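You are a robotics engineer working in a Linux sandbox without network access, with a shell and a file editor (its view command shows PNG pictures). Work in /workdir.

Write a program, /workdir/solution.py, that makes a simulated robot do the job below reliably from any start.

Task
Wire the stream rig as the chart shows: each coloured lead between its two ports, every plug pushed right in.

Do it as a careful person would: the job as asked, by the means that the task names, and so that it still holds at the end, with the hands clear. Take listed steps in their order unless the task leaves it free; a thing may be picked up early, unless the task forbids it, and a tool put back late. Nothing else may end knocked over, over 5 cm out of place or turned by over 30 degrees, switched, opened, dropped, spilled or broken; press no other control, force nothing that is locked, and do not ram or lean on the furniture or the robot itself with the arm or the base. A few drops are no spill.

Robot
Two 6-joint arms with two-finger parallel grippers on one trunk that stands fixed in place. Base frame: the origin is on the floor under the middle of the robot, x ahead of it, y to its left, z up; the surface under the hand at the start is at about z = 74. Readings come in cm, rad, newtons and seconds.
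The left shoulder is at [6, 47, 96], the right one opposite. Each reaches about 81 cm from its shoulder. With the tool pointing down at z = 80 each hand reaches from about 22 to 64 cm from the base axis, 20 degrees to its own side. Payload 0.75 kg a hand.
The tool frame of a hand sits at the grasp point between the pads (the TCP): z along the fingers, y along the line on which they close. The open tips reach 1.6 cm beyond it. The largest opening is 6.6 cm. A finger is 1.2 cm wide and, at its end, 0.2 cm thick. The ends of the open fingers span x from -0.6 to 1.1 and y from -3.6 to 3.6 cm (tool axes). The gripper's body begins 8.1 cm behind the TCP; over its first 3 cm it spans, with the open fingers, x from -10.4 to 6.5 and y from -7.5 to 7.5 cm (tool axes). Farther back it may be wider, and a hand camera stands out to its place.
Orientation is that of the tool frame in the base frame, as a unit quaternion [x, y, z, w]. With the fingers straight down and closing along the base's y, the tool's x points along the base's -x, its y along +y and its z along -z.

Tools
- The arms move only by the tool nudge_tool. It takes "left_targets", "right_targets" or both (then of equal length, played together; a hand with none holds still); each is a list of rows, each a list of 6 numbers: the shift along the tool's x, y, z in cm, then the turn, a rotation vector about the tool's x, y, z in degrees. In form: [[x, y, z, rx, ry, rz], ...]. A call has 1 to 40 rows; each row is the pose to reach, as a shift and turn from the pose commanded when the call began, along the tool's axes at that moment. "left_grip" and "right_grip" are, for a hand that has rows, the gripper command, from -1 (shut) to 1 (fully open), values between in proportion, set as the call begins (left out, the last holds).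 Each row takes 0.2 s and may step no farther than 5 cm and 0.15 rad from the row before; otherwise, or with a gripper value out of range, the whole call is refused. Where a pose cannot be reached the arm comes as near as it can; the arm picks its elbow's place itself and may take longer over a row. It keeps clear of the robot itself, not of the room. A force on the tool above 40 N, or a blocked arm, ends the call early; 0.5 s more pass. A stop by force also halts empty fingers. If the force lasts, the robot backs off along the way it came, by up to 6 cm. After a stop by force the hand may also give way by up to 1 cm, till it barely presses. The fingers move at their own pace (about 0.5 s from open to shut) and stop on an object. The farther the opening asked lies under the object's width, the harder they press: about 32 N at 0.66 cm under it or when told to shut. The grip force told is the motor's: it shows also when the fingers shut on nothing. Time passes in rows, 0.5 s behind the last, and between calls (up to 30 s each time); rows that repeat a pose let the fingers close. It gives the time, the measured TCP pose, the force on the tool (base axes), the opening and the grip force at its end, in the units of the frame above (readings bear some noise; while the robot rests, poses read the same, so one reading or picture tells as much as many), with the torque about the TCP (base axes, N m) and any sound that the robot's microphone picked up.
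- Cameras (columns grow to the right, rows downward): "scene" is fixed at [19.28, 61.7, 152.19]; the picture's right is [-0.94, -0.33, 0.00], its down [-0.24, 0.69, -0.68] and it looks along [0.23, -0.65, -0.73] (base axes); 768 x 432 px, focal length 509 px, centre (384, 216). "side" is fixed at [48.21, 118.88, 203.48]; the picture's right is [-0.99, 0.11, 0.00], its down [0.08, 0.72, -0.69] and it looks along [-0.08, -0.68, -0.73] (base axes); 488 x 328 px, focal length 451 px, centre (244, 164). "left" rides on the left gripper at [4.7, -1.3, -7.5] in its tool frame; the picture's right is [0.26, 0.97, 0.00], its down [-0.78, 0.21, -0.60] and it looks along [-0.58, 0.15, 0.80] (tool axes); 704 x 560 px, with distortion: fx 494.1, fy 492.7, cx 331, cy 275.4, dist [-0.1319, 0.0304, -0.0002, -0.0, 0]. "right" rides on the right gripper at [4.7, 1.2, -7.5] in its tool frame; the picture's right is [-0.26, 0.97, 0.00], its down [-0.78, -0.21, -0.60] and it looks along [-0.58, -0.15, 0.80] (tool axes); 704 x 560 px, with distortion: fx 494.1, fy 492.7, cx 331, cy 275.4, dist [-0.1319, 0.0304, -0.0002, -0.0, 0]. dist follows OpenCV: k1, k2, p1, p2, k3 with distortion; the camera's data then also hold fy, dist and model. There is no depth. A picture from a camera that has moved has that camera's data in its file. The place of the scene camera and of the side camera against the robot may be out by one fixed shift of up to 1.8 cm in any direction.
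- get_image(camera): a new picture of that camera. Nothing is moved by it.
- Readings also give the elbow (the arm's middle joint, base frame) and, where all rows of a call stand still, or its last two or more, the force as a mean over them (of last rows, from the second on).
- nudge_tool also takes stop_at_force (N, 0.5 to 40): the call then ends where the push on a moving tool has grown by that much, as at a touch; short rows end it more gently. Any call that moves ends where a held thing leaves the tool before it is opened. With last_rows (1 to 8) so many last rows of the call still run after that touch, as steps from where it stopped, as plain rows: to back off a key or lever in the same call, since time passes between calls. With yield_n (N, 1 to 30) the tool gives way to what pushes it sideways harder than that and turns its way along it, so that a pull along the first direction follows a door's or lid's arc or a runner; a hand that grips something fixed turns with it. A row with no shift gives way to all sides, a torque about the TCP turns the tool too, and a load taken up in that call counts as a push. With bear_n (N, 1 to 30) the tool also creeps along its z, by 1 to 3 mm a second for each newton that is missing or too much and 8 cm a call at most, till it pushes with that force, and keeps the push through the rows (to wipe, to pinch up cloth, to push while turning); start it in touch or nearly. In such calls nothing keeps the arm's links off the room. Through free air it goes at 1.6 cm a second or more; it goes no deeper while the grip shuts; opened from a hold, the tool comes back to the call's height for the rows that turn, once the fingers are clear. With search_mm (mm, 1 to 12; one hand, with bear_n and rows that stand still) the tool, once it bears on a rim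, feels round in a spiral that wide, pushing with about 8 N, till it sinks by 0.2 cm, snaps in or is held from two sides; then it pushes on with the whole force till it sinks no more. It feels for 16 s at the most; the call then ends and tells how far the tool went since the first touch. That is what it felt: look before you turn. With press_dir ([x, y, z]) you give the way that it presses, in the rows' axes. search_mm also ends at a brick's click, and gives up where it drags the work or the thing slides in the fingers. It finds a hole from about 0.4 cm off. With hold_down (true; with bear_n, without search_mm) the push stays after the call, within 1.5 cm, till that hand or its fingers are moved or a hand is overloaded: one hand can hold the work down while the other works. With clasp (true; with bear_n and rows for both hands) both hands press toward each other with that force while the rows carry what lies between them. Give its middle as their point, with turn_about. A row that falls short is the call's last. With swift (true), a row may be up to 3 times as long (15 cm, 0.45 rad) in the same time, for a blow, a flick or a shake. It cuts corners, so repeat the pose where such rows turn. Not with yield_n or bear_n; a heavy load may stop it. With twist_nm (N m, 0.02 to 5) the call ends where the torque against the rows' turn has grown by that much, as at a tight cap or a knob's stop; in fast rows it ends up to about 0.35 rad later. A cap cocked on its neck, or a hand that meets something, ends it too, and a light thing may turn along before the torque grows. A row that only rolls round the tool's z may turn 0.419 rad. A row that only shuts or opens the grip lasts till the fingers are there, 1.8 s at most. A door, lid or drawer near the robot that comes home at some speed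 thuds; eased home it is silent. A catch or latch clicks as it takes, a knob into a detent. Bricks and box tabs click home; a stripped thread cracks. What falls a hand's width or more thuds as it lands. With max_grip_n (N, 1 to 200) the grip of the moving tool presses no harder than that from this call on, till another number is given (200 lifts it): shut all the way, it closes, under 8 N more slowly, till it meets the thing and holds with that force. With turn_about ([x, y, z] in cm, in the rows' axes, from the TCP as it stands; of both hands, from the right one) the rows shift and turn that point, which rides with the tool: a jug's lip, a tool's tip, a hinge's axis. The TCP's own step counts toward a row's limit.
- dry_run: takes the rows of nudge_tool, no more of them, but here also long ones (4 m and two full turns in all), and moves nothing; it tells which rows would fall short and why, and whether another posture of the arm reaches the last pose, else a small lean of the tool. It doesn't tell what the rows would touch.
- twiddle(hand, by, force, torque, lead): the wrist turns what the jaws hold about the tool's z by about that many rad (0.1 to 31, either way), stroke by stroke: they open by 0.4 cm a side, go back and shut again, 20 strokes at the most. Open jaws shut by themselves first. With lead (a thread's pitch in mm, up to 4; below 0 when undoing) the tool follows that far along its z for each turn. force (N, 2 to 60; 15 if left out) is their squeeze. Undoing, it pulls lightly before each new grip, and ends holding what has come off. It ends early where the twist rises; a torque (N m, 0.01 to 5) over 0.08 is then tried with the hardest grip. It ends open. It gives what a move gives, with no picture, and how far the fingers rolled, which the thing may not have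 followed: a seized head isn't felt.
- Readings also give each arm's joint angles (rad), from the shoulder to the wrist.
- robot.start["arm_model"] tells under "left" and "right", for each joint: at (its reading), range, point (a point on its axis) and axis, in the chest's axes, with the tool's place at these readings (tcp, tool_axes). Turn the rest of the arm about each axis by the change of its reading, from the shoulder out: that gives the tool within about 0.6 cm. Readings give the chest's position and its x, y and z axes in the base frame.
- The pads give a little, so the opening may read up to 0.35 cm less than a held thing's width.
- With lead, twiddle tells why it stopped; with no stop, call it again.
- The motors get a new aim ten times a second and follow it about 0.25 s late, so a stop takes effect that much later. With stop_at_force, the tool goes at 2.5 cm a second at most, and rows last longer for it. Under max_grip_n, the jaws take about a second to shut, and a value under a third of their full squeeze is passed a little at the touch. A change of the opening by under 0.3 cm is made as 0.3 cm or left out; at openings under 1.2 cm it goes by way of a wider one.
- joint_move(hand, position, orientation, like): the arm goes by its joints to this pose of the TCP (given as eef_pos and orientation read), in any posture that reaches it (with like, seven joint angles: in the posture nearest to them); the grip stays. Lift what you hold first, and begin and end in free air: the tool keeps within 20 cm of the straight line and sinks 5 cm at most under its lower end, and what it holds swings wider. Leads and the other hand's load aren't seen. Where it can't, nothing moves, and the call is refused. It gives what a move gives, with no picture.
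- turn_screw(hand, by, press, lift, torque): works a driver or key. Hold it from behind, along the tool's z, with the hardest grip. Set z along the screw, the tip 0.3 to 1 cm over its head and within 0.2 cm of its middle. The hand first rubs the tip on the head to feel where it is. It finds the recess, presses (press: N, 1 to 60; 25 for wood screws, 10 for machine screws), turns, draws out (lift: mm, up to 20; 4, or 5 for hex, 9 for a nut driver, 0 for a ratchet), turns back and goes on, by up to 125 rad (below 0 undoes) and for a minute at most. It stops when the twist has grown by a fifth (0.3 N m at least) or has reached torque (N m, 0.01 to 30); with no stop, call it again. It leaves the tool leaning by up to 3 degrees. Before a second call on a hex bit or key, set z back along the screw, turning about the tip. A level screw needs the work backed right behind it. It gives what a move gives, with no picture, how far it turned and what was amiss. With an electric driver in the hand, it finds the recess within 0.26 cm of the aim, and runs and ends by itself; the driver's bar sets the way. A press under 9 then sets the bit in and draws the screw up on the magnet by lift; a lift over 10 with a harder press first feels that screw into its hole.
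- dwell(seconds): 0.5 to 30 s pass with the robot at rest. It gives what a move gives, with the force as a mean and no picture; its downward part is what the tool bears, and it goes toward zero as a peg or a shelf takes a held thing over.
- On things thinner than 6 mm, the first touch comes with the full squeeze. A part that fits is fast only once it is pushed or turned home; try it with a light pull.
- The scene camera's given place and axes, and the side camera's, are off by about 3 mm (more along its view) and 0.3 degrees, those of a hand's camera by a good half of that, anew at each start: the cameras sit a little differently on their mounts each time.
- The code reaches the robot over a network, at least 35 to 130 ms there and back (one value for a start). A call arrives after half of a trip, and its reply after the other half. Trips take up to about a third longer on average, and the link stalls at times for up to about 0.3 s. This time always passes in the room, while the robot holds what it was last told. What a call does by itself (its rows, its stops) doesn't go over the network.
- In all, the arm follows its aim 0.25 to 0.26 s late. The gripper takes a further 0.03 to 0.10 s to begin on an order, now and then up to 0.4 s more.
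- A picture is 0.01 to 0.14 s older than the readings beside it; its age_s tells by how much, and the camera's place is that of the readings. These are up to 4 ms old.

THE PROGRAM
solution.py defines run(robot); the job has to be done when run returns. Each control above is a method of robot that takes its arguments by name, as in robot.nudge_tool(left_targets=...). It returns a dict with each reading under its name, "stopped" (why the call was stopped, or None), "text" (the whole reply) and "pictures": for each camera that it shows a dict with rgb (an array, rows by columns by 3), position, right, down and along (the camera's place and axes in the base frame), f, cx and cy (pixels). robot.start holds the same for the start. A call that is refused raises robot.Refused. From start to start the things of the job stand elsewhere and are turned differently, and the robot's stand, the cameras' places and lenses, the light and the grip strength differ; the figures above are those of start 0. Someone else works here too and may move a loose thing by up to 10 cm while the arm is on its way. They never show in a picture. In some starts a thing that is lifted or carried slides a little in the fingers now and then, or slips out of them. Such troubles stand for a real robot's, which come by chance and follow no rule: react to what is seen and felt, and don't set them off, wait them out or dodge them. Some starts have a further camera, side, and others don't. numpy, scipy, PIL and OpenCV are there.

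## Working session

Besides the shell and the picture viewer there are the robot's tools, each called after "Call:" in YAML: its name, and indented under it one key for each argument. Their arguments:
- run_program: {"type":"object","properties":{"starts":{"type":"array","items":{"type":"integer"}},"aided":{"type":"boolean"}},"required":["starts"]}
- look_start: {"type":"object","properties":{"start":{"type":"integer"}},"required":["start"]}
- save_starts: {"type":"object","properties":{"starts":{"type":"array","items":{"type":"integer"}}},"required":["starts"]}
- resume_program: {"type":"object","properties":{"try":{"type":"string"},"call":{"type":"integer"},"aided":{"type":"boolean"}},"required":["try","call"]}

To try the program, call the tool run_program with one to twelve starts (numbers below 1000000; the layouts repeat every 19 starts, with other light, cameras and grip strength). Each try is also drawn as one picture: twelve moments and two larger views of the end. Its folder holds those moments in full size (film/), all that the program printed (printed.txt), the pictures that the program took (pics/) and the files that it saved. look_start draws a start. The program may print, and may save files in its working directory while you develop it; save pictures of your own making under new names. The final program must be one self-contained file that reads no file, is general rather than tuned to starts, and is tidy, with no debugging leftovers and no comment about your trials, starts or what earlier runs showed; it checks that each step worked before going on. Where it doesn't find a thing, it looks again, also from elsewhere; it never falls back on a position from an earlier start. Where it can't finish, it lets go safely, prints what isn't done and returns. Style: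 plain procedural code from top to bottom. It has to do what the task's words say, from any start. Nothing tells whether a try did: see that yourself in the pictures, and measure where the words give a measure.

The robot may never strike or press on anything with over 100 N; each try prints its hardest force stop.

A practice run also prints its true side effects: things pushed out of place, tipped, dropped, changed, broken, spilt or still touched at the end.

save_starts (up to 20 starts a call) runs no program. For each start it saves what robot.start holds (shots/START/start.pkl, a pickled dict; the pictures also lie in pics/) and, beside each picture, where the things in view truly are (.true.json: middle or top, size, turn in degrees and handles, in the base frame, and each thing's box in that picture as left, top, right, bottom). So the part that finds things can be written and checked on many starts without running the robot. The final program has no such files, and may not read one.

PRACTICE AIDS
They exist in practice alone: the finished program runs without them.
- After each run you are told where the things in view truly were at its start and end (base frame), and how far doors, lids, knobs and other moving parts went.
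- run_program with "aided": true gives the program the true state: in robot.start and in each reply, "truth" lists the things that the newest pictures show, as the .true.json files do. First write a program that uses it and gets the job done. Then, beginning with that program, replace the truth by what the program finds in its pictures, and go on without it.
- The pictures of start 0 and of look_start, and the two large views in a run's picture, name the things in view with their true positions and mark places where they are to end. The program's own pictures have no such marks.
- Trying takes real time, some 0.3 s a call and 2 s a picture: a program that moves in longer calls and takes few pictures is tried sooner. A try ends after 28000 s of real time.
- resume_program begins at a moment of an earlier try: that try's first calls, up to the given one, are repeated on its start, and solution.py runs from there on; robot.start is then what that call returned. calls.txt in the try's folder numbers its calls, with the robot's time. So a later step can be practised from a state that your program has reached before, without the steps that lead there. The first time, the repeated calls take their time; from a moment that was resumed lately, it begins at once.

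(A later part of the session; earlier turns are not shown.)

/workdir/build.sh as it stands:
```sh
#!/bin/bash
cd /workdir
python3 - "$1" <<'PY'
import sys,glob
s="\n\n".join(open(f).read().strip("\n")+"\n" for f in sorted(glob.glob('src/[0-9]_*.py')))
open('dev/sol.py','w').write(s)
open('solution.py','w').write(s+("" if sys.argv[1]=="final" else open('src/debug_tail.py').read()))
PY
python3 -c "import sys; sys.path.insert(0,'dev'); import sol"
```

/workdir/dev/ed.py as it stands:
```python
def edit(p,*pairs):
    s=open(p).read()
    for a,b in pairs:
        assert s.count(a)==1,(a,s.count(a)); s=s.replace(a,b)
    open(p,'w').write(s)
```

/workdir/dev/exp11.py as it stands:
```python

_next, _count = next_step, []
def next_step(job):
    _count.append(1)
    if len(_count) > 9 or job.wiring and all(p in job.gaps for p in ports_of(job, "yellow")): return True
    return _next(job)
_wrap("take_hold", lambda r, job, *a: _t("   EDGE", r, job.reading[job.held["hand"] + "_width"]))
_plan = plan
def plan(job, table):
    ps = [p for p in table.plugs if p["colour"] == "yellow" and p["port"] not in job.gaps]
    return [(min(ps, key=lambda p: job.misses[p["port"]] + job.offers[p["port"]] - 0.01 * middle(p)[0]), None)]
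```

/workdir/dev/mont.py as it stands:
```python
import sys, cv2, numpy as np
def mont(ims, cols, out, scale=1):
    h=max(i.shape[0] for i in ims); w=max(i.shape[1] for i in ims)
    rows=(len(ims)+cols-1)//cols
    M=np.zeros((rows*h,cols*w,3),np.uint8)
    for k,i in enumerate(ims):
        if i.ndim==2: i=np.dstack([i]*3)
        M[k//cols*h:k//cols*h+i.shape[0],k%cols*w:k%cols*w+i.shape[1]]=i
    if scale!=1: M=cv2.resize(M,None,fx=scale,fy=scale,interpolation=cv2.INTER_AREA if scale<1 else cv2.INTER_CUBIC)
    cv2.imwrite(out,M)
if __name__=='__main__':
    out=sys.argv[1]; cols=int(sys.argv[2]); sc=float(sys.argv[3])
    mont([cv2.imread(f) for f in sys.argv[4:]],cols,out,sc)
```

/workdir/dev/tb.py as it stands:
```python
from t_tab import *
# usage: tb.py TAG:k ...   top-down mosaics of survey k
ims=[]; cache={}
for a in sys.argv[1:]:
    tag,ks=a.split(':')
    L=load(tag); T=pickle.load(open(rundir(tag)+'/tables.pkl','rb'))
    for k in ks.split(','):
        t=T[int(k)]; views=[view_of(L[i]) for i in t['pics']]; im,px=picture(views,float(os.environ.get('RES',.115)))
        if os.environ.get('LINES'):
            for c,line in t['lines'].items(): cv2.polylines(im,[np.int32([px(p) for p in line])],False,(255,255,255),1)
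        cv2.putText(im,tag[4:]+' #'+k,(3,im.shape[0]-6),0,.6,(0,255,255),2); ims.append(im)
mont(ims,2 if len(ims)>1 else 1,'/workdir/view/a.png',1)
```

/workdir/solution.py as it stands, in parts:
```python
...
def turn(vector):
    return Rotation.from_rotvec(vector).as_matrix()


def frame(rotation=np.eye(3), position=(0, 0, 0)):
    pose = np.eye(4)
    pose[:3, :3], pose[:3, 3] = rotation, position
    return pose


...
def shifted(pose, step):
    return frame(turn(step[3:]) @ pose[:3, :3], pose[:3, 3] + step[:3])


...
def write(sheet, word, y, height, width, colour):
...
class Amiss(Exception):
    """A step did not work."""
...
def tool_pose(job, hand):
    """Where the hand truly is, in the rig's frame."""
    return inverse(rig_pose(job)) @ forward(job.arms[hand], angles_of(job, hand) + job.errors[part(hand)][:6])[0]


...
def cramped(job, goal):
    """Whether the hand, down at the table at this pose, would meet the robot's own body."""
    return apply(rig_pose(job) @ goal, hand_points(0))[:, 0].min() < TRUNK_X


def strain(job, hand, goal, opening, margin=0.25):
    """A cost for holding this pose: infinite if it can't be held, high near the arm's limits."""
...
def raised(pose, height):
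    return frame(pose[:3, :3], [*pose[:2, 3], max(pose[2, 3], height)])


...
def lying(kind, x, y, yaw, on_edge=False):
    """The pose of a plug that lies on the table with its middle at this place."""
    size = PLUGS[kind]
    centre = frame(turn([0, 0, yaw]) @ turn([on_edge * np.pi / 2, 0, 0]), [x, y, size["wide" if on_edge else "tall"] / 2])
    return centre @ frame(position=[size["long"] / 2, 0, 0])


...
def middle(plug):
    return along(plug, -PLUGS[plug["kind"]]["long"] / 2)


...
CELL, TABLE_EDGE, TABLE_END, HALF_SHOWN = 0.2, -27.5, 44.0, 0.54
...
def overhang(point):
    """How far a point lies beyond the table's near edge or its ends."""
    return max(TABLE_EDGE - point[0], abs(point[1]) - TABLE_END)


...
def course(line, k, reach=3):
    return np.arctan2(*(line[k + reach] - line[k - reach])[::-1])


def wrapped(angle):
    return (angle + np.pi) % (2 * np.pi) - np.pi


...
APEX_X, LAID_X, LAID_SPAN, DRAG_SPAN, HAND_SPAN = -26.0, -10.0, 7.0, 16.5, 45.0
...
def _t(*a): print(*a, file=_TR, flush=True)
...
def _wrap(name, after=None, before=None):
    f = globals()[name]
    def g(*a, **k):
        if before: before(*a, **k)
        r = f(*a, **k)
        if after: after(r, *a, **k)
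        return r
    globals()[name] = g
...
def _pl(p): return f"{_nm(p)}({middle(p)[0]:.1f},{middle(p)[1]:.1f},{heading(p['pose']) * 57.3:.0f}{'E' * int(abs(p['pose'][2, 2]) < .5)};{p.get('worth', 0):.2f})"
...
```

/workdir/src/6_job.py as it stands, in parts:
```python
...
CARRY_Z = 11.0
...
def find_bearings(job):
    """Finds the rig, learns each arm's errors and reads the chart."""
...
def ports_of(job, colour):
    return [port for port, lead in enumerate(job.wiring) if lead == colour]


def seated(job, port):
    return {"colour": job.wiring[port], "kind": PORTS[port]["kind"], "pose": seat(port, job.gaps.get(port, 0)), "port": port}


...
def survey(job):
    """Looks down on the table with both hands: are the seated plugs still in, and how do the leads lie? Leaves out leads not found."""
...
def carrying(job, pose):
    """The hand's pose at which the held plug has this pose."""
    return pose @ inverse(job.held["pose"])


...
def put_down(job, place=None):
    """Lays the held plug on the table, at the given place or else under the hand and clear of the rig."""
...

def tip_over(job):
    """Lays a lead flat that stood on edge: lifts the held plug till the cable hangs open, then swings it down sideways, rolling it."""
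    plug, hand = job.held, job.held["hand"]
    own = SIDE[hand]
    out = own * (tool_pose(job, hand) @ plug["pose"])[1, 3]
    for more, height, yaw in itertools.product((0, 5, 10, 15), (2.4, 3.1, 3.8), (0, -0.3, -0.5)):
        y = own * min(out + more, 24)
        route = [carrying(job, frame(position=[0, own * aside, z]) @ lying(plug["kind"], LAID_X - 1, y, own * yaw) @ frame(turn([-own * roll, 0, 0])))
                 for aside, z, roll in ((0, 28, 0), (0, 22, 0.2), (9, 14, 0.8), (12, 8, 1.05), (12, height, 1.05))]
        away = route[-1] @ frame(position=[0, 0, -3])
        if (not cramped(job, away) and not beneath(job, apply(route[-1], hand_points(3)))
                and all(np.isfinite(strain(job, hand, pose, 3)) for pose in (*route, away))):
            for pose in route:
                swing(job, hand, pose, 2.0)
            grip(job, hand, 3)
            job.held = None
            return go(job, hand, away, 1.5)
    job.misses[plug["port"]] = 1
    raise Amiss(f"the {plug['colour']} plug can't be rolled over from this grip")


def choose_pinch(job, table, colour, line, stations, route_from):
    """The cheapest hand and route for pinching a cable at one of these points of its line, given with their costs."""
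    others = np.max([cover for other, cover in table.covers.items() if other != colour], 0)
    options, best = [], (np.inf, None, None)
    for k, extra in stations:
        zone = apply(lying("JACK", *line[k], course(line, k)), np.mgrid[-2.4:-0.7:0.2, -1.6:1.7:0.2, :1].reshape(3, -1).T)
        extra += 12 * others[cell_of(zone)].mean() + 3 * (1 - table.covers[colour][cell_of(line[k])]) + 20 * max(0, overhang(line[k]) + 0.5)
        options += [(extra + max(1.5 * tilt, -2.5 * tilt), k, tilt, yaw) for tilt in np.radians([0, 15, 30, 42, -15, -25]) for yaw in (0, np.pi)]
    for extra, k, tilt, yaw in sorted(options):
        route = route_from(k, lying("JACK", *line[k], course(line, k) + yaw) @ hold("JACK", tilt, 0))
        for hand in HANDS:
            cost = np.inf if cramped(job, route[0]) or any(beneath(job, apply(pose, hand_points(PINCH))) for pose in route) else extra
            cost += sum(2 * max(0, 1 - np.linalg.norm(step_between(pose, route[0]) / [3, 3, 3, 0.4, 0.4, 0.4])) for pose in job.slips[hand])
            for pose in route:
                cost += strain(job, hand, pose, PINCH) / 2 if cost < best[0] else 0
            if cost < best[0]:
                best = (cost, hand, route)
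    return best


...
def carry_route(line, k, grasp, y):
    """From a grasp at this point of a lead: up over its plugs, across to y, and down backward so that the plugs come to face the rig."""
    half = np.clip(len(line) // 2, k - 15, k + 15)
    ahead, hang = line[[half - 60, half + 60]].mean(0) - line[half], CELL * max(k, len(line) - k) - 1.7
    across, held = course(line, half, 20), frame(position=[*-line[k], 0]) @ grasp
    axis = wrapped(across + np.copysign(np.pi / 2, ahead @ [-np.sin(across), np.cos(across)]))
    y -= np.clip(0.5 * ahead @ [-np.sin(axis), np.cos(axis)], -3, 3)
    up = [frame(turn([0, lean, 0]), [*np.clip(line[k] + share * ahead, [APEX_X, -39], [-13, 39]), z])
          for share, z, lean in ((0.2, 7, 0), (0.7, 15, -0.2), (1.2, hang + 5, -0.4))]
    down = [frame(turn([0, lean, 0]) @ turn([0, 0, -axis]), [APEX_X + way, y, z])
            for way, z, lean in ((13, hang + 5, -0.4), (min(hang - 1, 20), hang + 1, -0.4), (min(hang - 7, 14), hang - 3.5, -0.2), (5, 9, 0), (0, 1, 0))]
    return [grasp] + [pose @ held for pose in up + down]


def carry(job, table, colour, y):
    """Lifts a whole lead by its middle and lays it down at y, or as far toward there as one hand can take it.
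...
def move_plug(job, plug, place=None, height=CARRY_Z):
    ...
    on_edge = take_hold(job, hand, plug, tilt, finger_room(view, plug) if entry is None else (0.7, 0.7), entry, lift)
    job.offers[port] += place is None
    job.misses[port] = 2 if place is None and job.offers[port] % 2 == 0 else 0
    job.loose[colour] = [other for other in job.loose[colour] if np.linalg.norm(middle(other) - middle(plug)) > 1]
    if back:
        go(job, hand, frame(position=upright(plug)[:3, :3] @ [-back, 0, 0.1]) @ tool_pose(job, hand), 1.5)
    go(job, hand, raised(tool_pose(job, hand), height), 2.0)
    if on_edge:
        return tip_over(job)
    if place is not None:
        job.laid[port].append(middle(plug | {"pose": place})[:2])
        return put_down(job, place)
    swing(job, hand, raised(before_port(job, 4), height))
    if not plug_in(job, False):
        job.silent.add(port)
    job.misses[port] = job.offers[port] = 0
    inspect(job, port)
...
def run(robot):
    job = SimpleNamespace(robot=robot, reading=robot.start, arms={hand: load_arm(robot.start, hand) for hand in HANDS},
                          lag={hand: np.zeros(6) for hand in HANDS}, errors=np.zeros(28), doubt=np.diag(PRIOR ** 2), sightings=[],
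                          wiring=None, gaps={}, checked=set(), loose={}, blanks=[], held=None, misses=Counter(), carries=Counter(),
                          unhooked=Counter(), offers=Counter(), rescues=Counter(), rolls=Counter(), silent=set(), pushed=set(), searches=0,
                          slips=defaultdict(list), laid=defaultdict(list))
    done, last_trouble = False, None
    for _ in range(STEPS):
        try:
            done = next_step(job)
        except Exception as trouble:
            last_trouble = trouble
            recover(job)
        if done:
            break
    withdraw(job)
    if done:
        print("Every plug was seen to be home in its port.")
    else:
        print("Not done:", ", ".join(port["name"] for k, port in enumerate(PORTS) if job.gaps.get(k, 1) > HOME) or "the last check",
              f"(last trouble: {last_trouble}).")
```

Call:
run_program:
  starts: [67,26]

```text
start 67: the program ran to its end; ended at 156 s after 109 calls; force stops 0; side effects: none; picture: runs/040_start67/film.png
truly, at the start (base frame, cm): blue lead middle [32.1, 33.0, 74.3]; blue plug middle [42.6, 30.6, 74.7], turned -117.0 degrees; blue plug middle [40.2, 26.0, 74.7], turned -117.0 degrees; red lead middle [31.1, 19.9, 74.3]; red plug middle [41.4, 18.3, 74.5], turned -113.0 degrees; red plug middle [39.3, 13.6, 74.5], turned -113.0 degrees; black lead middle [31.2, 4.7, 74.4]; black plug middle [40.9, 8.0, 74.7], turned -86.0 degrees; black plug middle [41.2, 2.8, 74.6], turned -86.0 degrees; purple lead middle [41.2, 7.8, 74.3]; purple plug middle [51.5, 7.3, 74.5], turned -107.0 degrees; purple plug middle [50.0, 2.3, 74.5], turned -107.0 degrees; yellow lead middle [40.3, -11.4, 74.3]; yellow plug middle [48.2, -4.7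, 74.7], turned -64.0 degrees; yellow plug middle [50.5, -9.3, 74.7], turned -64.0 degrees; orange lead middle [36.5, -26.5, 74.3]
truly, at the end (base frame, cm): blue lead middle [32.1, 33.0, 74.3]; blue plug middle [42.6, 30.6, 74.7], turned -117.0 degrees; blue plug middle [40.2, 26.0, 74.7], turned -117.0 degrees; red lead middle [31.1, 19.9, 74.3]; red plug middle [41.4, 18.3, 74.5], turned -113.0 degrees; red plug middle [39.3, 13.6, 74.5], turned -113.0 degrees; black lead middle [31.1, 4.7, 74.4]; black plug middle [40.9, 8.0, 74.7], turned -86.0 degrees; black plug middle [41.1, 2.7, 74.6], turned -87.0 degrees; purple lead middle [41.2, 7.8, 74.3]; purple plug middle [51.5, 7.3, 74.5], turned -107.0 degrees; purple plug middle [50.0, 2.3, 74.5], turned -107.0 degrees; yellow lead middle [34.1, -3.4, 74.3]; yellow plug middle [43.4, 1.1, 74.7], turned -85.0 degrees; yellow plug middle [44.7, -5.5, 74.7], turned -84.0 degrees; orange lead middle [40.9, -35.3, 75.4]
Every plug was seen to be home in its port.
real 154s cpu 33s pics 21 rss 285

start 26: the program ran to its end; ended at 155 s after 106 calls; force stops 0; side effects: none; picture: runs/040_start26/film.png
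truly, at the start (base frame, cm): blue lead middle [29.9, 28.8, 74.3]; blue plug middle [40.5, 30.0, 74.7], turned -98.0 degrees; blue plug middle [39.8, 24.8, 74.7], turned -98.0 degrees; red lead middle [36.7, 16.8, 74.3]; red plug middle [46.9, 18.9, 74.5], turned -93.0 degrees; red plug middle [46.6, 13.7, 74.5], turned -93.0 degrees; black lead middle [33.7, 8.2, 74.3]; black plug middle [43.9, 9.5, 74.6], turned -98.0 degrees; black plug middle [43.2, 4.3, 74.6], turned -98.0 degrees; purple lead middle [34.0, 0.0, 74.4]; purple plug middle [44.2, -2.5, 74.5], turned -118.0 degrees; purple plug middle [41.3, -7.7, 74.6], turned -122.0 degrees; yellow lead middle [40.0, -8.3, 74.3]; yellow plug middle [50.4, -9.3, 74.7], turned -111.0 degrees; yellow plug middle [48.6, -14.2, 74.7], turned -110.0 degrees; orange lead middle [32.4, -23.7, 74.3]
truly, at the end (base frame, cm): blue lead middle [29.9, 28.8, 74.3]; blue plug middle [40.5, 30.0, 74.7], turned -98.0 degrees; blue plug middle [39.8, 24.8, 74.7], turned -98.0 degrees; red lead middle [36.7, 16.8, 74.3]; red plug middle [46.9, 18.9, 74.5], turned -93.0 degrees; red plug middle [46.6, 13.7, 74.5], turned -93.0 degrees; black lead middle [33.7, 8.2, 74.3]; black plug middle [43.9, 9.5, 74.6], turned -98.0 degrees; black plug middle [43.2, 4.3, 74.6], turned -98.0 degrees; purple lead middle [34.0, 0.0, 74.4]; purple plug middle [44.2, -2.5, 74.5], turned -118.0 degrees; purple plug middle [41.3, -7.7, 74.6], turned -122.0 degrees; yellow lead middle [40.0, -8.3, 74.3]; yellow plug middle [50.4, -9.3, 74.7], turned -111.0 degrees; yellow plug middle [48.6, -14.2, 74.7], turned -109.0 degrees; orange lead middle [43.2, -29.8, 76.5]
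Every plug was seen to be home in its port.
real 152s cpu 32s pics 24 rss 279
```

```bash
cd /workdir && ls runs/040_start67 runs/040_start26 | head -50; python3 - <<'EOF'
import cv2,glob,sys
sys.path.insert(0,'dev')
from mont import mont
fs=sorted(glob.glob('runs/040_start67/shot_*'))
ims=[cv2.resize(cv2.imread(f)[60:340,280:560],None,fx=1.4,fy=1.4) for f in fs]
mont(ims,4,'view/a.png',1)
EOF
```

```text
runs/040_start26:
calls.txt
film
film.png
log.pkl
pics
printed.txt
solution.py
tables.pkl
trace.txt

runs/040_start67:
calls.txt
film
film.png
log.pkl
pics
printed.txt
shot_00_scene.png
shot_01_scene.png
shot_02_scene.png
shot_03_scene.png
shot_04_scene.png
shot_05_scene.png
shot_06_scene.png
shot_07_scene.png
shot_08_scene.png
shot_09_scene.png
shot_10_scene.png
solution.py
tables.pkl
trace.txt
```

View /workdir/view/a.png

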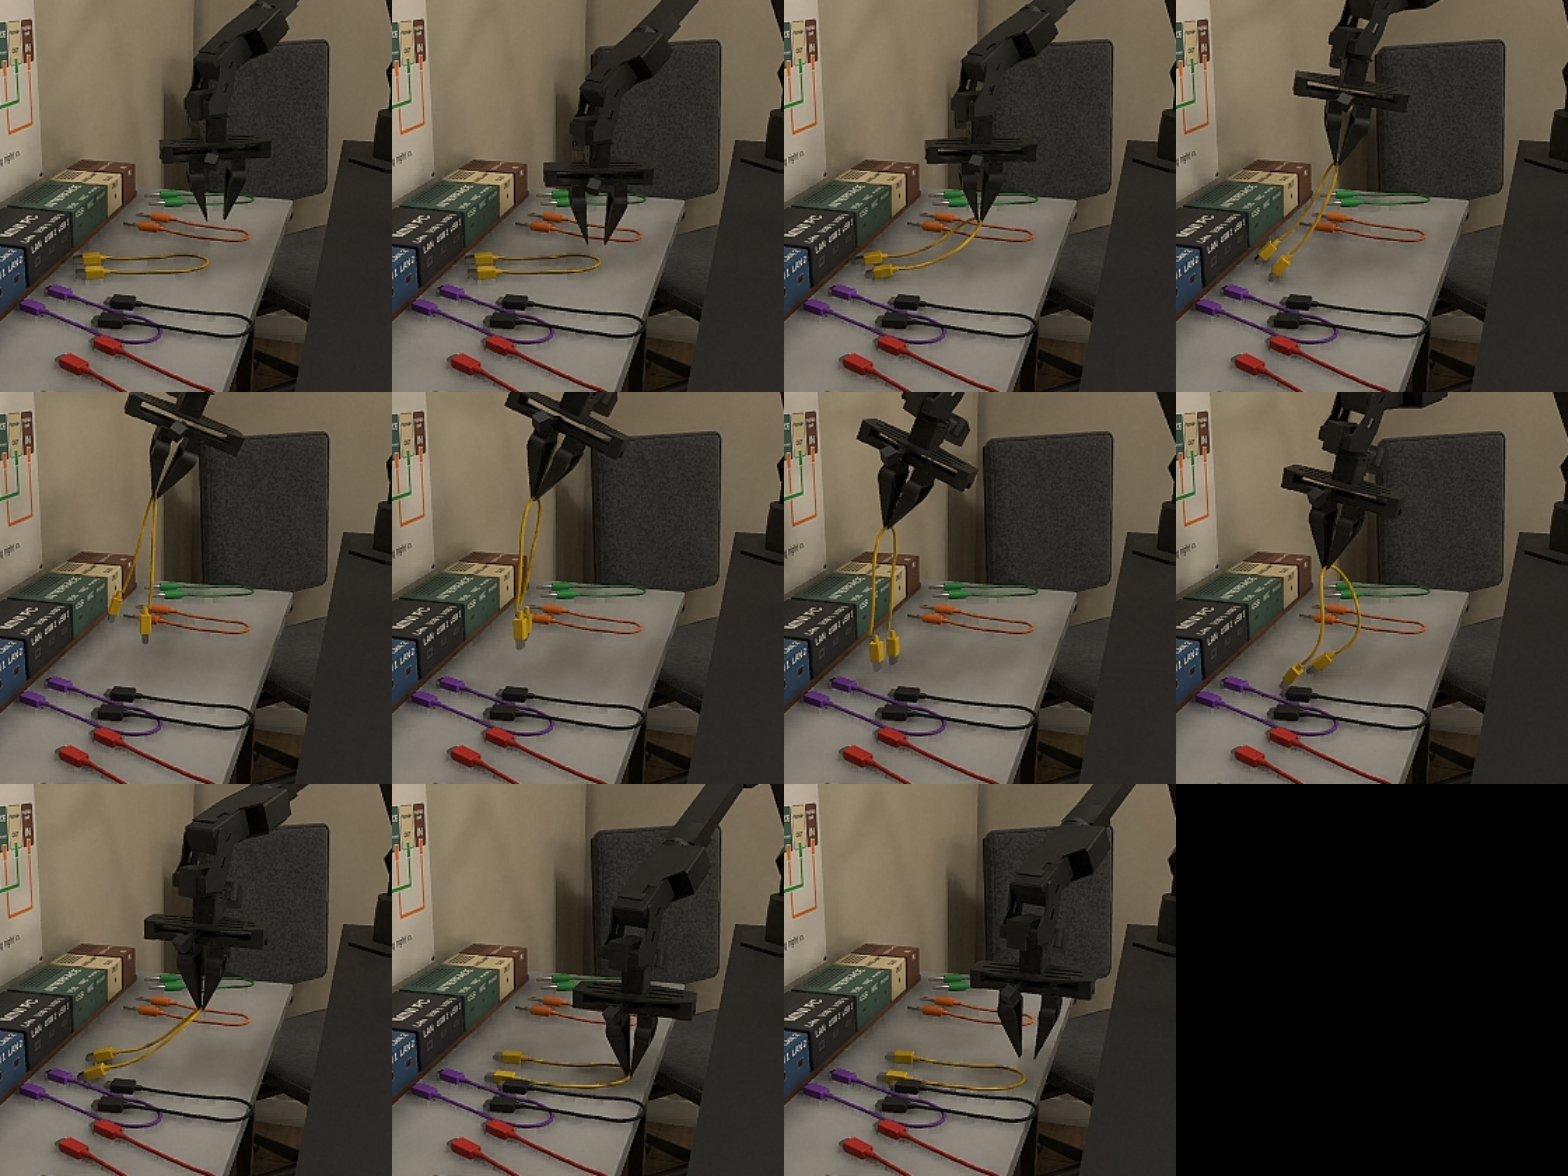

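```bash
cd /workdir && cp -r src old/src_039 && PYTHONPATH=dev python3 - <<'EOF'
from ed import edit
s=open('src/6_job.py').read()
a=s.index('def tip_over'); b=s.index('def choose_pinch')
new='''def spread_out(job):
    """Lays the held plug well to the side of its mate, so that their lead, which stood on edge, opens and falls flat."""
    plug, hand = job.held, job.held["hand"]
    others = job.loose[plug["colour"]] + [seated(job, port) for port in ports_of(job, plug["colour"]) if port in job.gaps]
    here = tool_pose(job, hand)[1, 3]
    mate = middle(others[0])[1] if others else here
    first = np.sign(here - mate + 1e-3) * (-1) ** job.spreads[plug["port"]]
    job.spreads[plug["port"]] += 1
    for side, yaw, span in itertools.product((first, -first), (0.8, 0.4, 0), (20, 16)):
        place = lying(plug["kind"], -14, mate + side * span, side * yaw)
        goal = carrying(job, place)
        if overhang(place[:3, 3]) < -4 and not cramped(job, goal) and all(np.isfinite(strain(job, hand, pose, 3)) for pose in (goal, raised(goal, CARRY_Z))):
            return put_down(job, place)
    raise Amiss(f"the {plug['colour']} lead stands on edge")


'''
open('src/6_job.py','w').write(s[:a]+new+s[b:])
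edit('src/6_job.py',("return tip_over(job)","return spread_out(job)"),("rolls=Counter()","spreads=Counter()"))
EOF
./build.sh dbg && cat dev/exp11.py >> solution.py
```

```text
(no output)
```

Call:
resume_program:
  try: "036_start67"
  call: 436

```text
start 67: the program ran to its end; ended at 923 s after 180 calls; force stops 0; side effects: none; picture: runs/041_start67/film.png
truly, at the start (base frame, cm): blue lead middle [32.1, 33.0, 74.3]; blue plug middle [42.6, 30.6, 74.7], turned -117.0 degrees; blue plug middle [40.2, 26.0, 74.7], turned -117.0 degrees; red lead middle [31.1, 19.9, 74.3]; red plug middle [41.4, 18.3, 74.5], turned -113.0 degrees; red plug middle [39.3, 13.6, 74.5], turned -113.0 degrees; black lead middle [31.2, 4.7, 74.4]; black plug middle [40.9, 8.0, 74.7], turned -86.0 degrees; black plug middle [41.2, 2.8, 74.6], turned -86.0 degrees; purple lead middle [41.2, 7.8, 74.3]; purple plug middle [51.5, 7.3, 74.5], turned -107.0 degrees; purple plug middle [50.0, 2.3, 74.5], turned -107.0 degrees; yellow lead middle [40.3, -11.4, 74.3]; yellow plug middle [48.2, -4.7, 74.7], turned -64.0 degrees; yellow plug middle [50.5, -9.3, 74.7], turned -64.0 degrees; orange lead middle [36.5, -26.5, 74.3]
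truly, at the end (base frame, cm): blue lead middle [43.9, 22.0, 75.9]; blue plug middle [52.6, 32.2, 78.0], turned -90.0 degrees; blue plug middle [52.6, 11.4, 78.0], turned -90.0 degrees; red lead middle [33.9, 29.2, 74.5]; red plug middle [43.1, 34.2, 74.6], turned -85.0 degrees; red plug middle [44.5, 25.8, 74.7], turned -92.0 degrees; black lead middle [32.2, -34.9, 74.3]; black plug middle [41.9, -36.4, 74.6], turned -116.0 degrees; black plug middle [41.3, -38.9, 74.6], turned -100.0 degrees; purple lead middle [34.0, -17.7, 74.4]; purple plug middle [44.0, -14.3, 74.5], turned -91.0 degrees; purple plug middle [44.1, -22.3, 74.7], turned -99.0 degrees; yellow lead middle [41.3, 5.6, 75.7]; yellow plug middle [39.8, 17.4, 75.0], turned -163.0 degrees; yellow plug middle [52.6, 1.0, 78.0], turned 89.0 degrees; orange lead middle [43.3, -29.9, 76.3]
Every plug was seen to be home in its port.
real 298s cpu 62s pics 48 rss 347
```

```bash
cd /workdir/dev && grep -E "==|EDGE|AMISS|put |shove|gap near|loose" ../runs/041_start67/trace.txt | cut -c1-200 | sed 's/B(.*Y(/Y(/' ; RES=.14 python3 tb.py 041_start67:0,1,2,3,4,5,6
```

```text
   loose K(-12.4,-35.9,-10;0.77) K(-11.8,-33.5,-29;0.75) B(-0.5,36.2,0;0.85) B(-0.5,13.9,-1;0.84) G(-0.8,-26.9,0;0.86) G(-0.8,-14.9,0;0.83) O(-0.7,-19.5,-0;0.85) O(-0.9,-35.2,-0;0.83) P(-9.7,-11.2,-0;
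== 666s Yr(-8.3,1.4,11;0.97)
   EDGE True 1.3
   put -14.0,-17.2,-45
   loose K(-11.9,-33.5,-29;0.76) K(-12.4,-35.9,-10;0.76) B(-0.5,36.2,1;0.86) B(-0.5,13.9,-1;0.82) G(-0.8,-26.9,0;0.85) G(-0.8,-14.9,1;0.84) O(-0.9,-35.2,-1;0.85) O(-0.7,-19.5,0;0.85) P(-9.7,-11.2,-0;0
== 692s Yl(-16.4,-4.2,68;0.98)
   EDGE True 1.3
   put -14.0,3.5,45
   loose K(-12.4,-35.9,-10;0.77) K(-11.8,-33.5,-29;0.75) B(-0.5,36.2,0;0.86) B(-0.5,13.9,-1;0.82) G(-0.7,-14.8,0;0.86) G(-0.8,-26.9,-0;0.85) O(-0.8,-35.2,-0;0.86) O(-0.7,-19.5,0;0.85) P(-9.7,-11.2,-1;
== 719s Yl(-13.6,2.7,32;0.98)
   EDGE True 1.3
   put -14.0,11.7,45
   loose K(-12.4,-35.9,-10;0.79) K(-11.8,-33.5,-28;0.77) B(-0.5,36.2,0;0.86) B(-0.5,13.9,-1;0.81) G(-0.8,-26.9,0;0.85) G(-0.7,-14.8,-1;0.78) O(-0.8,-35.2,-0;0.85) O(-0.7,-19.5,-0;0.85) P(-9.7,-11.2,-1
== 744s Yl(-13.8,10.5,30;0.96)
!! AMISS the yellow plug is not where it was seen
   loose K(-12.4,-35.9,-10;0.79) K(-11.8,-33.4,-27;0.79) B(-0.5,36.2,0;0.86) B(-0.5,13.9,-1;0.80) G(-0.8,-26.9,0;0.85) G(-0.7,-14.8,1;0.85) O(-0.8,-35.2,-0;0.85) O(-0.7,-19.5,0;0.85) P(-9.7,-11.2,-0;0
== 754s Yl(-13.8,10.5,30;0.71)
!! AMISS the yellow plug is not where it was seen
   loose K(-12.4,-35.9,-10;0.76) K(-11.8,-33.5,-28;0.74) B(-0.5,36.2,0;0.85) B(-0.5,13.9,-1;0.81) G(-0.8,-26.9,0;0.85) G(-0.7,-14.8,0;0.82) O(-0.8,-35.2,-0;0.85) O(-0.7,-19.5,0;0.84) P(-9.7,-19.3,-9;0
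   gap near yellow 5 None at [ 0.   10.    4.05] ypr [0. 0. 0.] match 0.00 seen 0.51
   gap near yellow 5 None at [ 0.   10.    4.05] ypr [0. 0. 0.] match 0.00 seen 0.57
   loose K(-12.4,-35.9,-10;0.62) K(-11.8,-33.5,-28;0.62) B(-0.5,36.2,0;0.62) B(-0.5,13.9,-1;0.62) G(-0.8,-26.9,0;0.62) G(-0.7,-14.8,0;0.62) O(-0.8,-35.2,-0;0.62) O(-0.7,-19.5,0;0.62) P(-9.7,-19.3,-9;0
   gap near yellow 6 None at [0.   4.   4.05] ypr [0. 0. 0.] match 0.00 seen 0.28
   gap near yellow 6 None at [0.   4.   4.05] ypr [0. 0. 0.] match 0.00 seen 0.31
   loose K(-12.4,-35.9,-10;0.62) K(-11.8,-33.5,-28;0.62) B(-0.5,36.2,0;0.62) G(-0.8,-26.9,0;0.62) G(-0.7,-14.8,0;0.62) O(-0.8,-35.2,-0;0.62) O(-0.7,-19.5,0;0.62) P(-9.7,-19.3,-9;0.62) P(-9.7,-11.2,-1;
   loose K(-12.4,-35.9,-10;0.62) K(-11.8,-33.5,-28;0.62) Y(-18.9,-0.2,-7
   loose K(-12.4,-35.9,-10;0.62) K(-11.8,-33.5,-28;0.62) Y(-18.9,-0.2,-7
   loose K(-12.4,-35.9,-10;0.62) K(-11.8,-33.5,-28;0.62) Y(-18.9,-0.2,-
   loose K(-12.4,-35.9,-10;0.62) K(-11.8,-33.5,-28;0.62) Y(-18.9,-0.2,-
== 808s Yr(-18.9,-0.2,-73;0.62)
   EDGE False 1.37
      830.0 l plug_in/shove/press [-2.45  3.95  5.02] [ 1.  0. 25.] F [-10.   8.   4.] w 1.37   | tip [ 0.29  0.01 -0.14] [0.6 0.5 0.4]
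      830.7 l plug_in/shove/press [-2.2   3.97  5.01] [ 1.  0. 25.] F [-18.  15.   4.] w 1.37   | tip [ 0.54  0.04 -0.15] [0.6 0.5 0.5]
      831.5 l plug_in/shove/press [-2.15  3.94  5.01] [ 1.  1. 24.] F [-21.  18.   7.] w 1.37   | tip [ 0.59  0.03 -0.15] [0.9 0.5 0.7]
      833.5 l plug_in/shove/press [-2.    3.95  4.93] [ 1.  0. 25.] F [-12.   1.   8.] w 1.37   | tip [ 0.74  0.02 -0.22] [0.6 0.5 0.5]
      835.5 l plug_in/shove/press [-1.99  3.97  4.94] [ 1.  1. 25.] F [-29.  18.   5.] w 1.37   | tip [ 0.75  0.04 -0.22] [0.6 0.4 0.7]
      837.5 l plug_in/shove/press [-1.91  3.99  4.89] [ 1.  1. 25.] F [-16.  -6.   9.] w 1.4   | tip [ 0.84  0.05 -0.25] [0.5 0.2 0.7]
      839.4 l plug_in/shove/press [-1.96  3.92  4.93] [ 1.  1. 25.] F [-1.  2.  4.] w 1.4 stopped in row 7 (left hand): the arm was blocked; the commanded pose is now the  | tip [ 0.78 -0.02 -0.21] [0
   shove 6 LAN False
      842.5 l plug_in/shove/press [-1.92  3.93  4.99] [ 1.  1. 23.] F [-14.  13.   4.] w 1.4   | tip [ 0.61 -0.02 -0.01] [0.9 0.1 0.6]
      844.5 l plug_in/shove/press [-1.83  3.93  4.95] [ 0.  1. 22.] F [-9. -3.  7.] w 1.4   | tip [ 0.69 -0.02 -0.06] [0.8 0.5 0.7]
      846.5 l plug_in/shove/press [-1.57  4.05  4.95] [-0.  1. 23.] F [-20.  10.  -1.] w 1.4  heard: snap | tip [ 0.96  0.06 -0.05] [0.  0.  0.5]
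   shove 6 LAN True
   gap near yellow 6 0.08 at [-0.08  3.99  4.05] ypr [ 0.5 -0.7  0.3] match 1.00 seen 1.00
   loose K(-12.4,-35.9,-10;0.77) K(-11.8,-33.5,-30;0.77) B(-0.5,36.2,0;0.86) B(-0.5,13.9,-1;0.84) G(-0.8,-26.9,-0;0.86) G(-0.8,-14.9,1;0.85) O(-0.9,-35.3,-0;0.86) O(-0.7,-19.6,0;0.84) P(-9.7,-11.2,-1;
   gap near yellow 5 None at [ 0.   10.    4.05] ypr [0. 0. 0.] match 0.00 seen 0.55
   gap near yellow 5 None at [ 0.   10.    4.05] ypr [0. 0. 0.] match 0.00 seen 0.59
   loose K(-12.4,-35.9,-10;0.62) K(-11.8,-33.5,-30;0.62) B(-0.5,36.2,0;0.62) B(-0.5,13.9,-1;0.62) G(-0.8,-26.9,-0;0.62) G(-0.8,-14.9,1;0.62) O(-0.9,-35.3,-0;0.62) O(-0.7,-19.6,0;0.62) P(-9.7,-11.2,-1;
   loose K(-12.4,-35.9,-10;0.62) K(-11.8,-33.5,-30;0.62) B(-0.5,36.2,0;0.62) B(-0.5,13.9,-1;0.62) G(-0.8,-26.9,-0;0.62) G(-0.8,-14.9,1;0.62) O(-0.9,-35.3,-0;0.62) O(-0.7,-19.6,0;0.62) P(-9.6,-11.3,-1;
== 867s Yl(-12.0,11.5,122;0.95)
   loose K(-12.4,-35.9,-10;0.76) K(-11.8,-33.5,-30;0.76) B(-0.5,36.2,0;0.86) B(-0.5,14.0,-1;0.73) G(-0.8,-26.9,0;0.86) G(-0.8,-14.9,0;0.85) O(-0.8,-35.3,-1;0.85) O(-0.7,-19.6,0;0.84) P(-9.7,-11.2,-1;0
== 898s Yl(-11.4,11.5,112;0.96)
   EDGE True 1.3
   put -14.0,24.0,45
```

View /workdir/view/a.png

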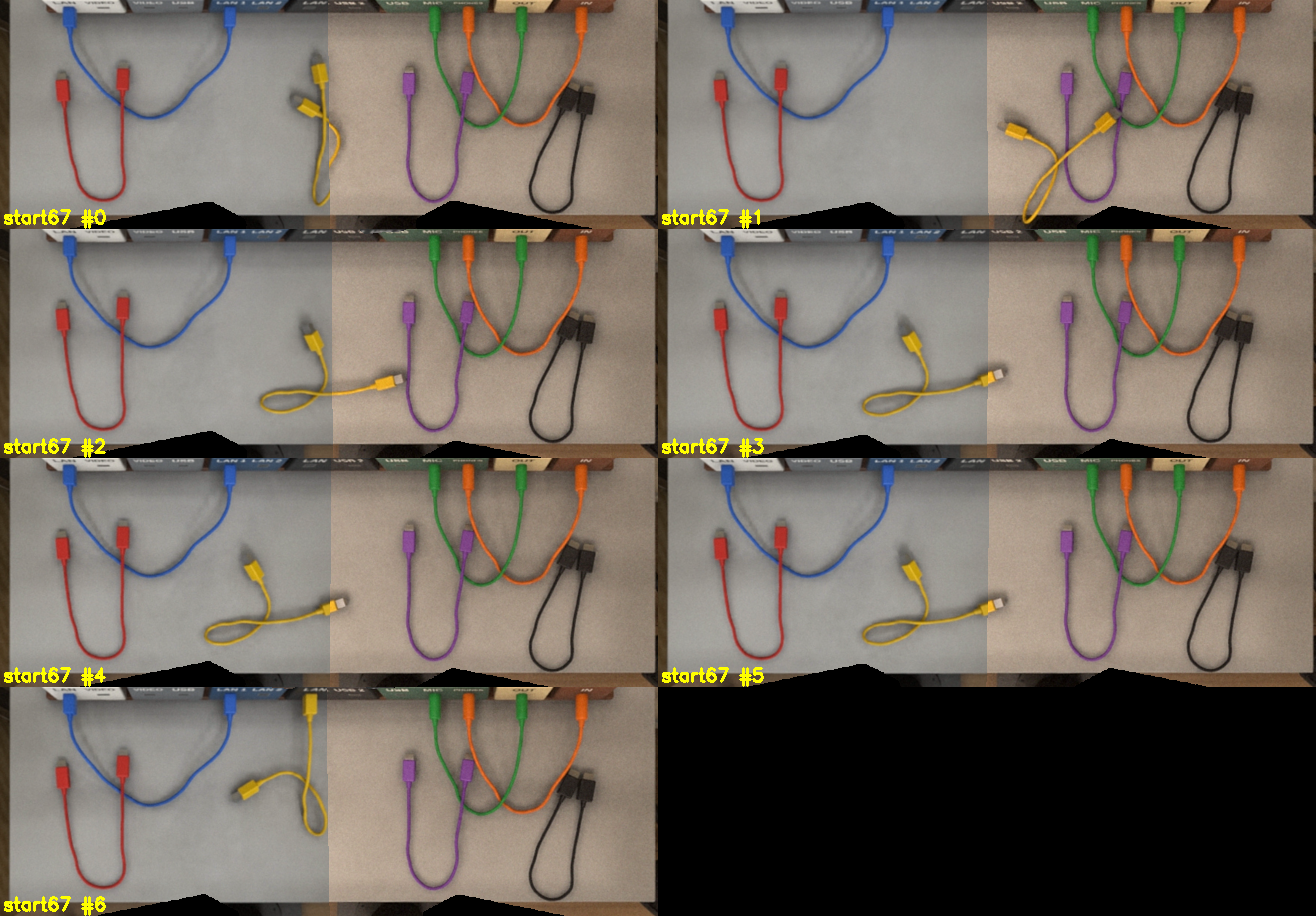

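```bash
cd /workdir && sed -i 's/len(_count) > 9/len(_count) > 15/' dev/exp11.py && ./build.sh dbg && cat dev/exp11.py >> solution.py
```

```text
(no output)
```

Call:
resume_program:
  try: "036_start67"
  call: 436

```text
start 67: the program ran to its end; ended at 934 s after 199 calls; force stops 0; side effects: none; picture: runs/042_start67/film.png
truly, at the start (base frame, cm): blue lead middle [32.1, 33.0, 74.3]; blue plug middle [42.6, 30.6, 74.7], turned -117.0 degrees; blue plug middle [40.2, 26.0, 74.7], turned -117.0 degrees; red lead middle [31.1, 19.9, 74.3]; red plug middle [41.4, 18.3, 74.5], turned -113.0 degrees; red plug middle [39.3, 13.6, 74.5], turned -113.0 degrees; black lead middle [31.2, 4.7, 74.4]; black plug middle [40.9, 8.0, 74.7], turned -86.0 degrees; black plug middle [41.2, 2.8, 74.6], turned -86.0 degrees; purple lead middle [41.2, 7.8, 74.3]; purple plug middle [51.5, 7.3, 74.5], turned -107.0 degrees; purple plug middle [50.0, 2.3, 74.5], turned -107.0 degrees; yellow lead middle [40.3, -11.4, 74.3]; yellow plug middle [48.2, -4.7, 74.7], turned -64.0 degrees; yellow plug middle [50.5, -9.3, 74.7], turned -64.0 degrees; orange lead middle [36.5, -26.5, 74.3]
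truly, at the end (base frame, cm): blue lead middle [43.9, 21.9, 76.0]; blue plug middle [52.6, 32.2, 78.0], turned -90.0 degrees; blue plug middle [52.6, 11.4, 78.0], turned -90.0 degrees; red lead middle [33.9, 29.1, 74.5]; red plug middle [43.1, 34.2, 74.5], turned -85.0 degrees; red plug middle [44.6, 25.6, 74.7], turned -92.0 degrees; black lead middle [32.2, -34.9, 74.3]; black plug middle [41.9, -36.4, 74.6], turned -116.0 degrees; black plug middle [41.3, -38.9, 74.6], turned -100.0 degrees; purple lead middle [34.1, -17.7, 74.4]; purple plug middle [44.0, -14.3, 74.5], turned -91.0 degrees; purple plug middle [44.1, -22.4, 74.7], turned -99.0 degrees; yellow lead middle [43.2, 5.1, 76.5]; yellow plug middle [52.6, 7.0, 78.0], turned 90.0 degrees; yellow plug middle [52.6, 1.0, 78.0], turned 90.0 degrees; orange lead middle [43.3, -29.9, 76.3]
Every plug was seen to be home in its port.
real 393s cpu 56s pics 50 rss 340
```

```bash
cd /workdir/dev; grep -E "==|EDGE|AMISS|put |^   shove|gap near.*[0-9] at" ../runs/042_start67/trace.txt | cut -c1-160 ; n=$(grep -c "plan #" ../runs/042_start67/trace.txt); RES=.14 python3 tb.py 042_start67:$(seq -s, $((n>10?n-10:0)) $((n-1)))
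```

```text
== 667s Yr(-8.3,1.4,11;0.97)
   EDGE True 1.3
   put -14.0,-17.2,-45
== 693s Yl(-15.6,-4.2,66;0.98)
   EDGE True 1.3
   put -14.0,3.2,45
== 721s Yl(-13.6,3.0,39;0.98)
   EDGE True 1.3
   put -14.0,11.4,45
== 743s Yl(-14.2,10.2,32;0.96)
!! AMISS the yellow plug is not where it was seen
== 753s Yl(-14.2,10.2,32;0.70)
!! AMISS the yellow plug is not where it was seen
== 804s Yr(-19.2,-0.7,-73;0.62)
   EDGE False 1.4
   shove 6 LAN False
   shove 6 LAN True
   gap near yellow 6 0.01 at [-0.01  4.03  4.05] ypr [-0.1 -0.2 -0.2] match 1.00 seen 1.00
== 857s Yl(-11.4,11.6,116;0.96)
   EDGE True 1.3
   put -14.0,24.0,45
== 880s Yl(-14.1,19.9,107;0.75)
   EDGE False 1.4
   shove 5 LAN False
   shove 5 LAN True
   gap near yellow 5 -0.02 at [ 0.02 10.04  4.04] ypr [ 0.3 -0.1  0.7] match 1.00 seen 1.00
```

View /workdir/view/a.png

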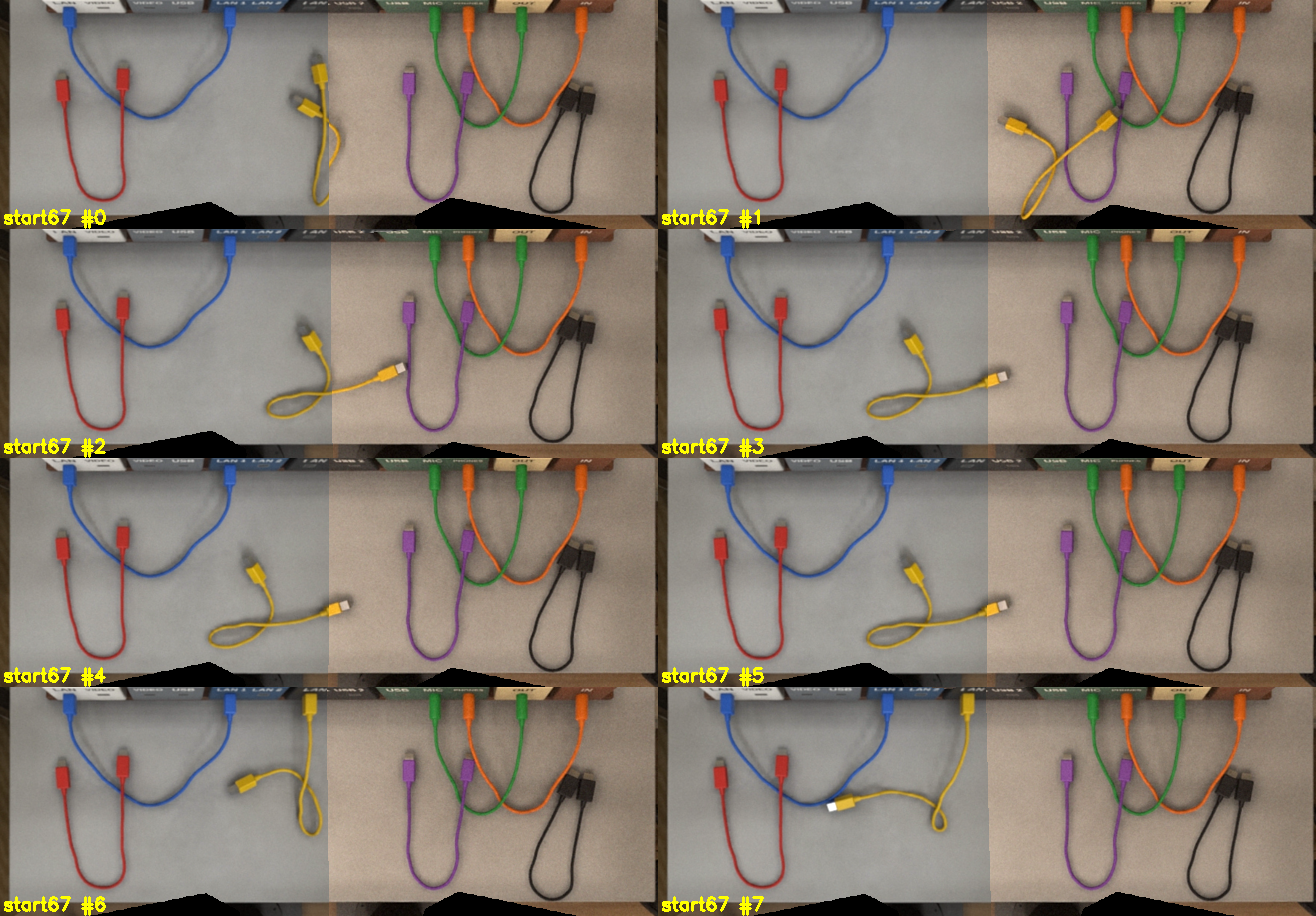

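```bash
cd /workdir && PYTHONPATH=dev python3 - <<'EOF'
from ed import edit
edit('src/6_job.py',('''    down = [frame(turn([0, lean, 0]) @ turn([0, 0, -axis]), [APEX_X + way, y, z])
            for way, z, lean in ((13, hang + 5, -0.4), (min(hang - 1, 20), hang + 1, -0.4), (min(hang - 7, 14), hang - 3.5, -0.2), (5, 9, 0), (0, 1, 0))]
''','''    front = min(hang - 1, 20)
    down = [frame(turn([0, lean, 0]) @ turn([0, 0, -axis]), [APEX_X + way, y, z])
            for way, z, lean in ((front - 3, hang + 5, -0.4), (front, hang + 2, -0.4), (front - 7, hang - 0.7, -0.3), (front - 12, hang - 5, -0.1), (2.5, 8, 0), (0, 1, 0))]
'''))
EOF
cat > dev/exp13.py <<'EOF'

_new = carry_route
def _old(line, k, grasp, y):
    half = np.clip(len(line) // 2, k - 15, k + 15)
    ahead, hang = line[[half - 60, half + 60]].mean(0) - line[half], CELL * max(k, len(line) - k) - 1.7
    across, held = course(line, half, 20), frame(position=[*-line[k], 0]) @ grasp
    axis = wrapped(across + np.copysign(np.pi / 2, ahead @ [-np.sin(across), np.cos(across)]))
    y -= np.clip(0.5 * ahead @ [-np.sin(axis), np.cos(axis)], -3, 3)
    down = [frame(turn([0, lean, 0]) @ turn([0, 0, -axis]), [APEX_X + way, y, z])
            for way, z, lean in ((13, hang + 5, -0.4), (min(hang - 1, 20), hang + 1, -0.4), (min(hang - 7, 14), hang - 3.5, -0.2), (5, 9, 0), (0, 1, 0))]
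    return _new(line, k, grasp, y + np.clip(0.5 * ahead @ [-np.sin(axis), np.cos(axis)], -3, 3))[:4] + [pose @ held for pose in down]
_swing, _route = swing, []
def swing(job, hand, goal, pace=3.0, opening=None):
    if _route and goal is _route[0][5]:
        _swing(job, hand, shifted(goal, np.r_[-_route[1], 0, 2, 0, 0, 0]), 4.0); pace = 4.5
    _swing(job, hand, goal, pace, opening)
_wrap("take_cable", before=lambda job, colour, hand, route: _route.__setitem__(slice(None), [route, np.random.uniform(5, 9)]))
_state = []
def next_step(job):
    global carry_route
    if job.wiring is None: return find_bearings(job)
    table = survey(job)
    if _state:
        colour, which = _state[-1]
        print(which, " ".join(_pl(p) for p in table.plugs if p["colour"] == colour)) if False else _t("RESULT", which, " ".join(_pl(p) for p in table.plugs if p["colour"] == colour))
    n = len(_state)
    if n == 20: return True
    colour = ("yellow", "blue", "red", "purple", "yellow", "blue", "green", "black", "yellow", "blue")[n % 10]
    which = "new" if (n < 10) else "old"
    _state.append((colour, which)); carry_route = _new if which == "new" else _old
    job.misses.clear()
    carry(job, table, colour, np.clip(np.mean([middle(p)[1] for p in table.plugs if p["colour"] == colour]), -36, 36))
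EOF
./build.sh dbg && cat dev/exp13.py >> solution.py
```

```text
(no output)
```

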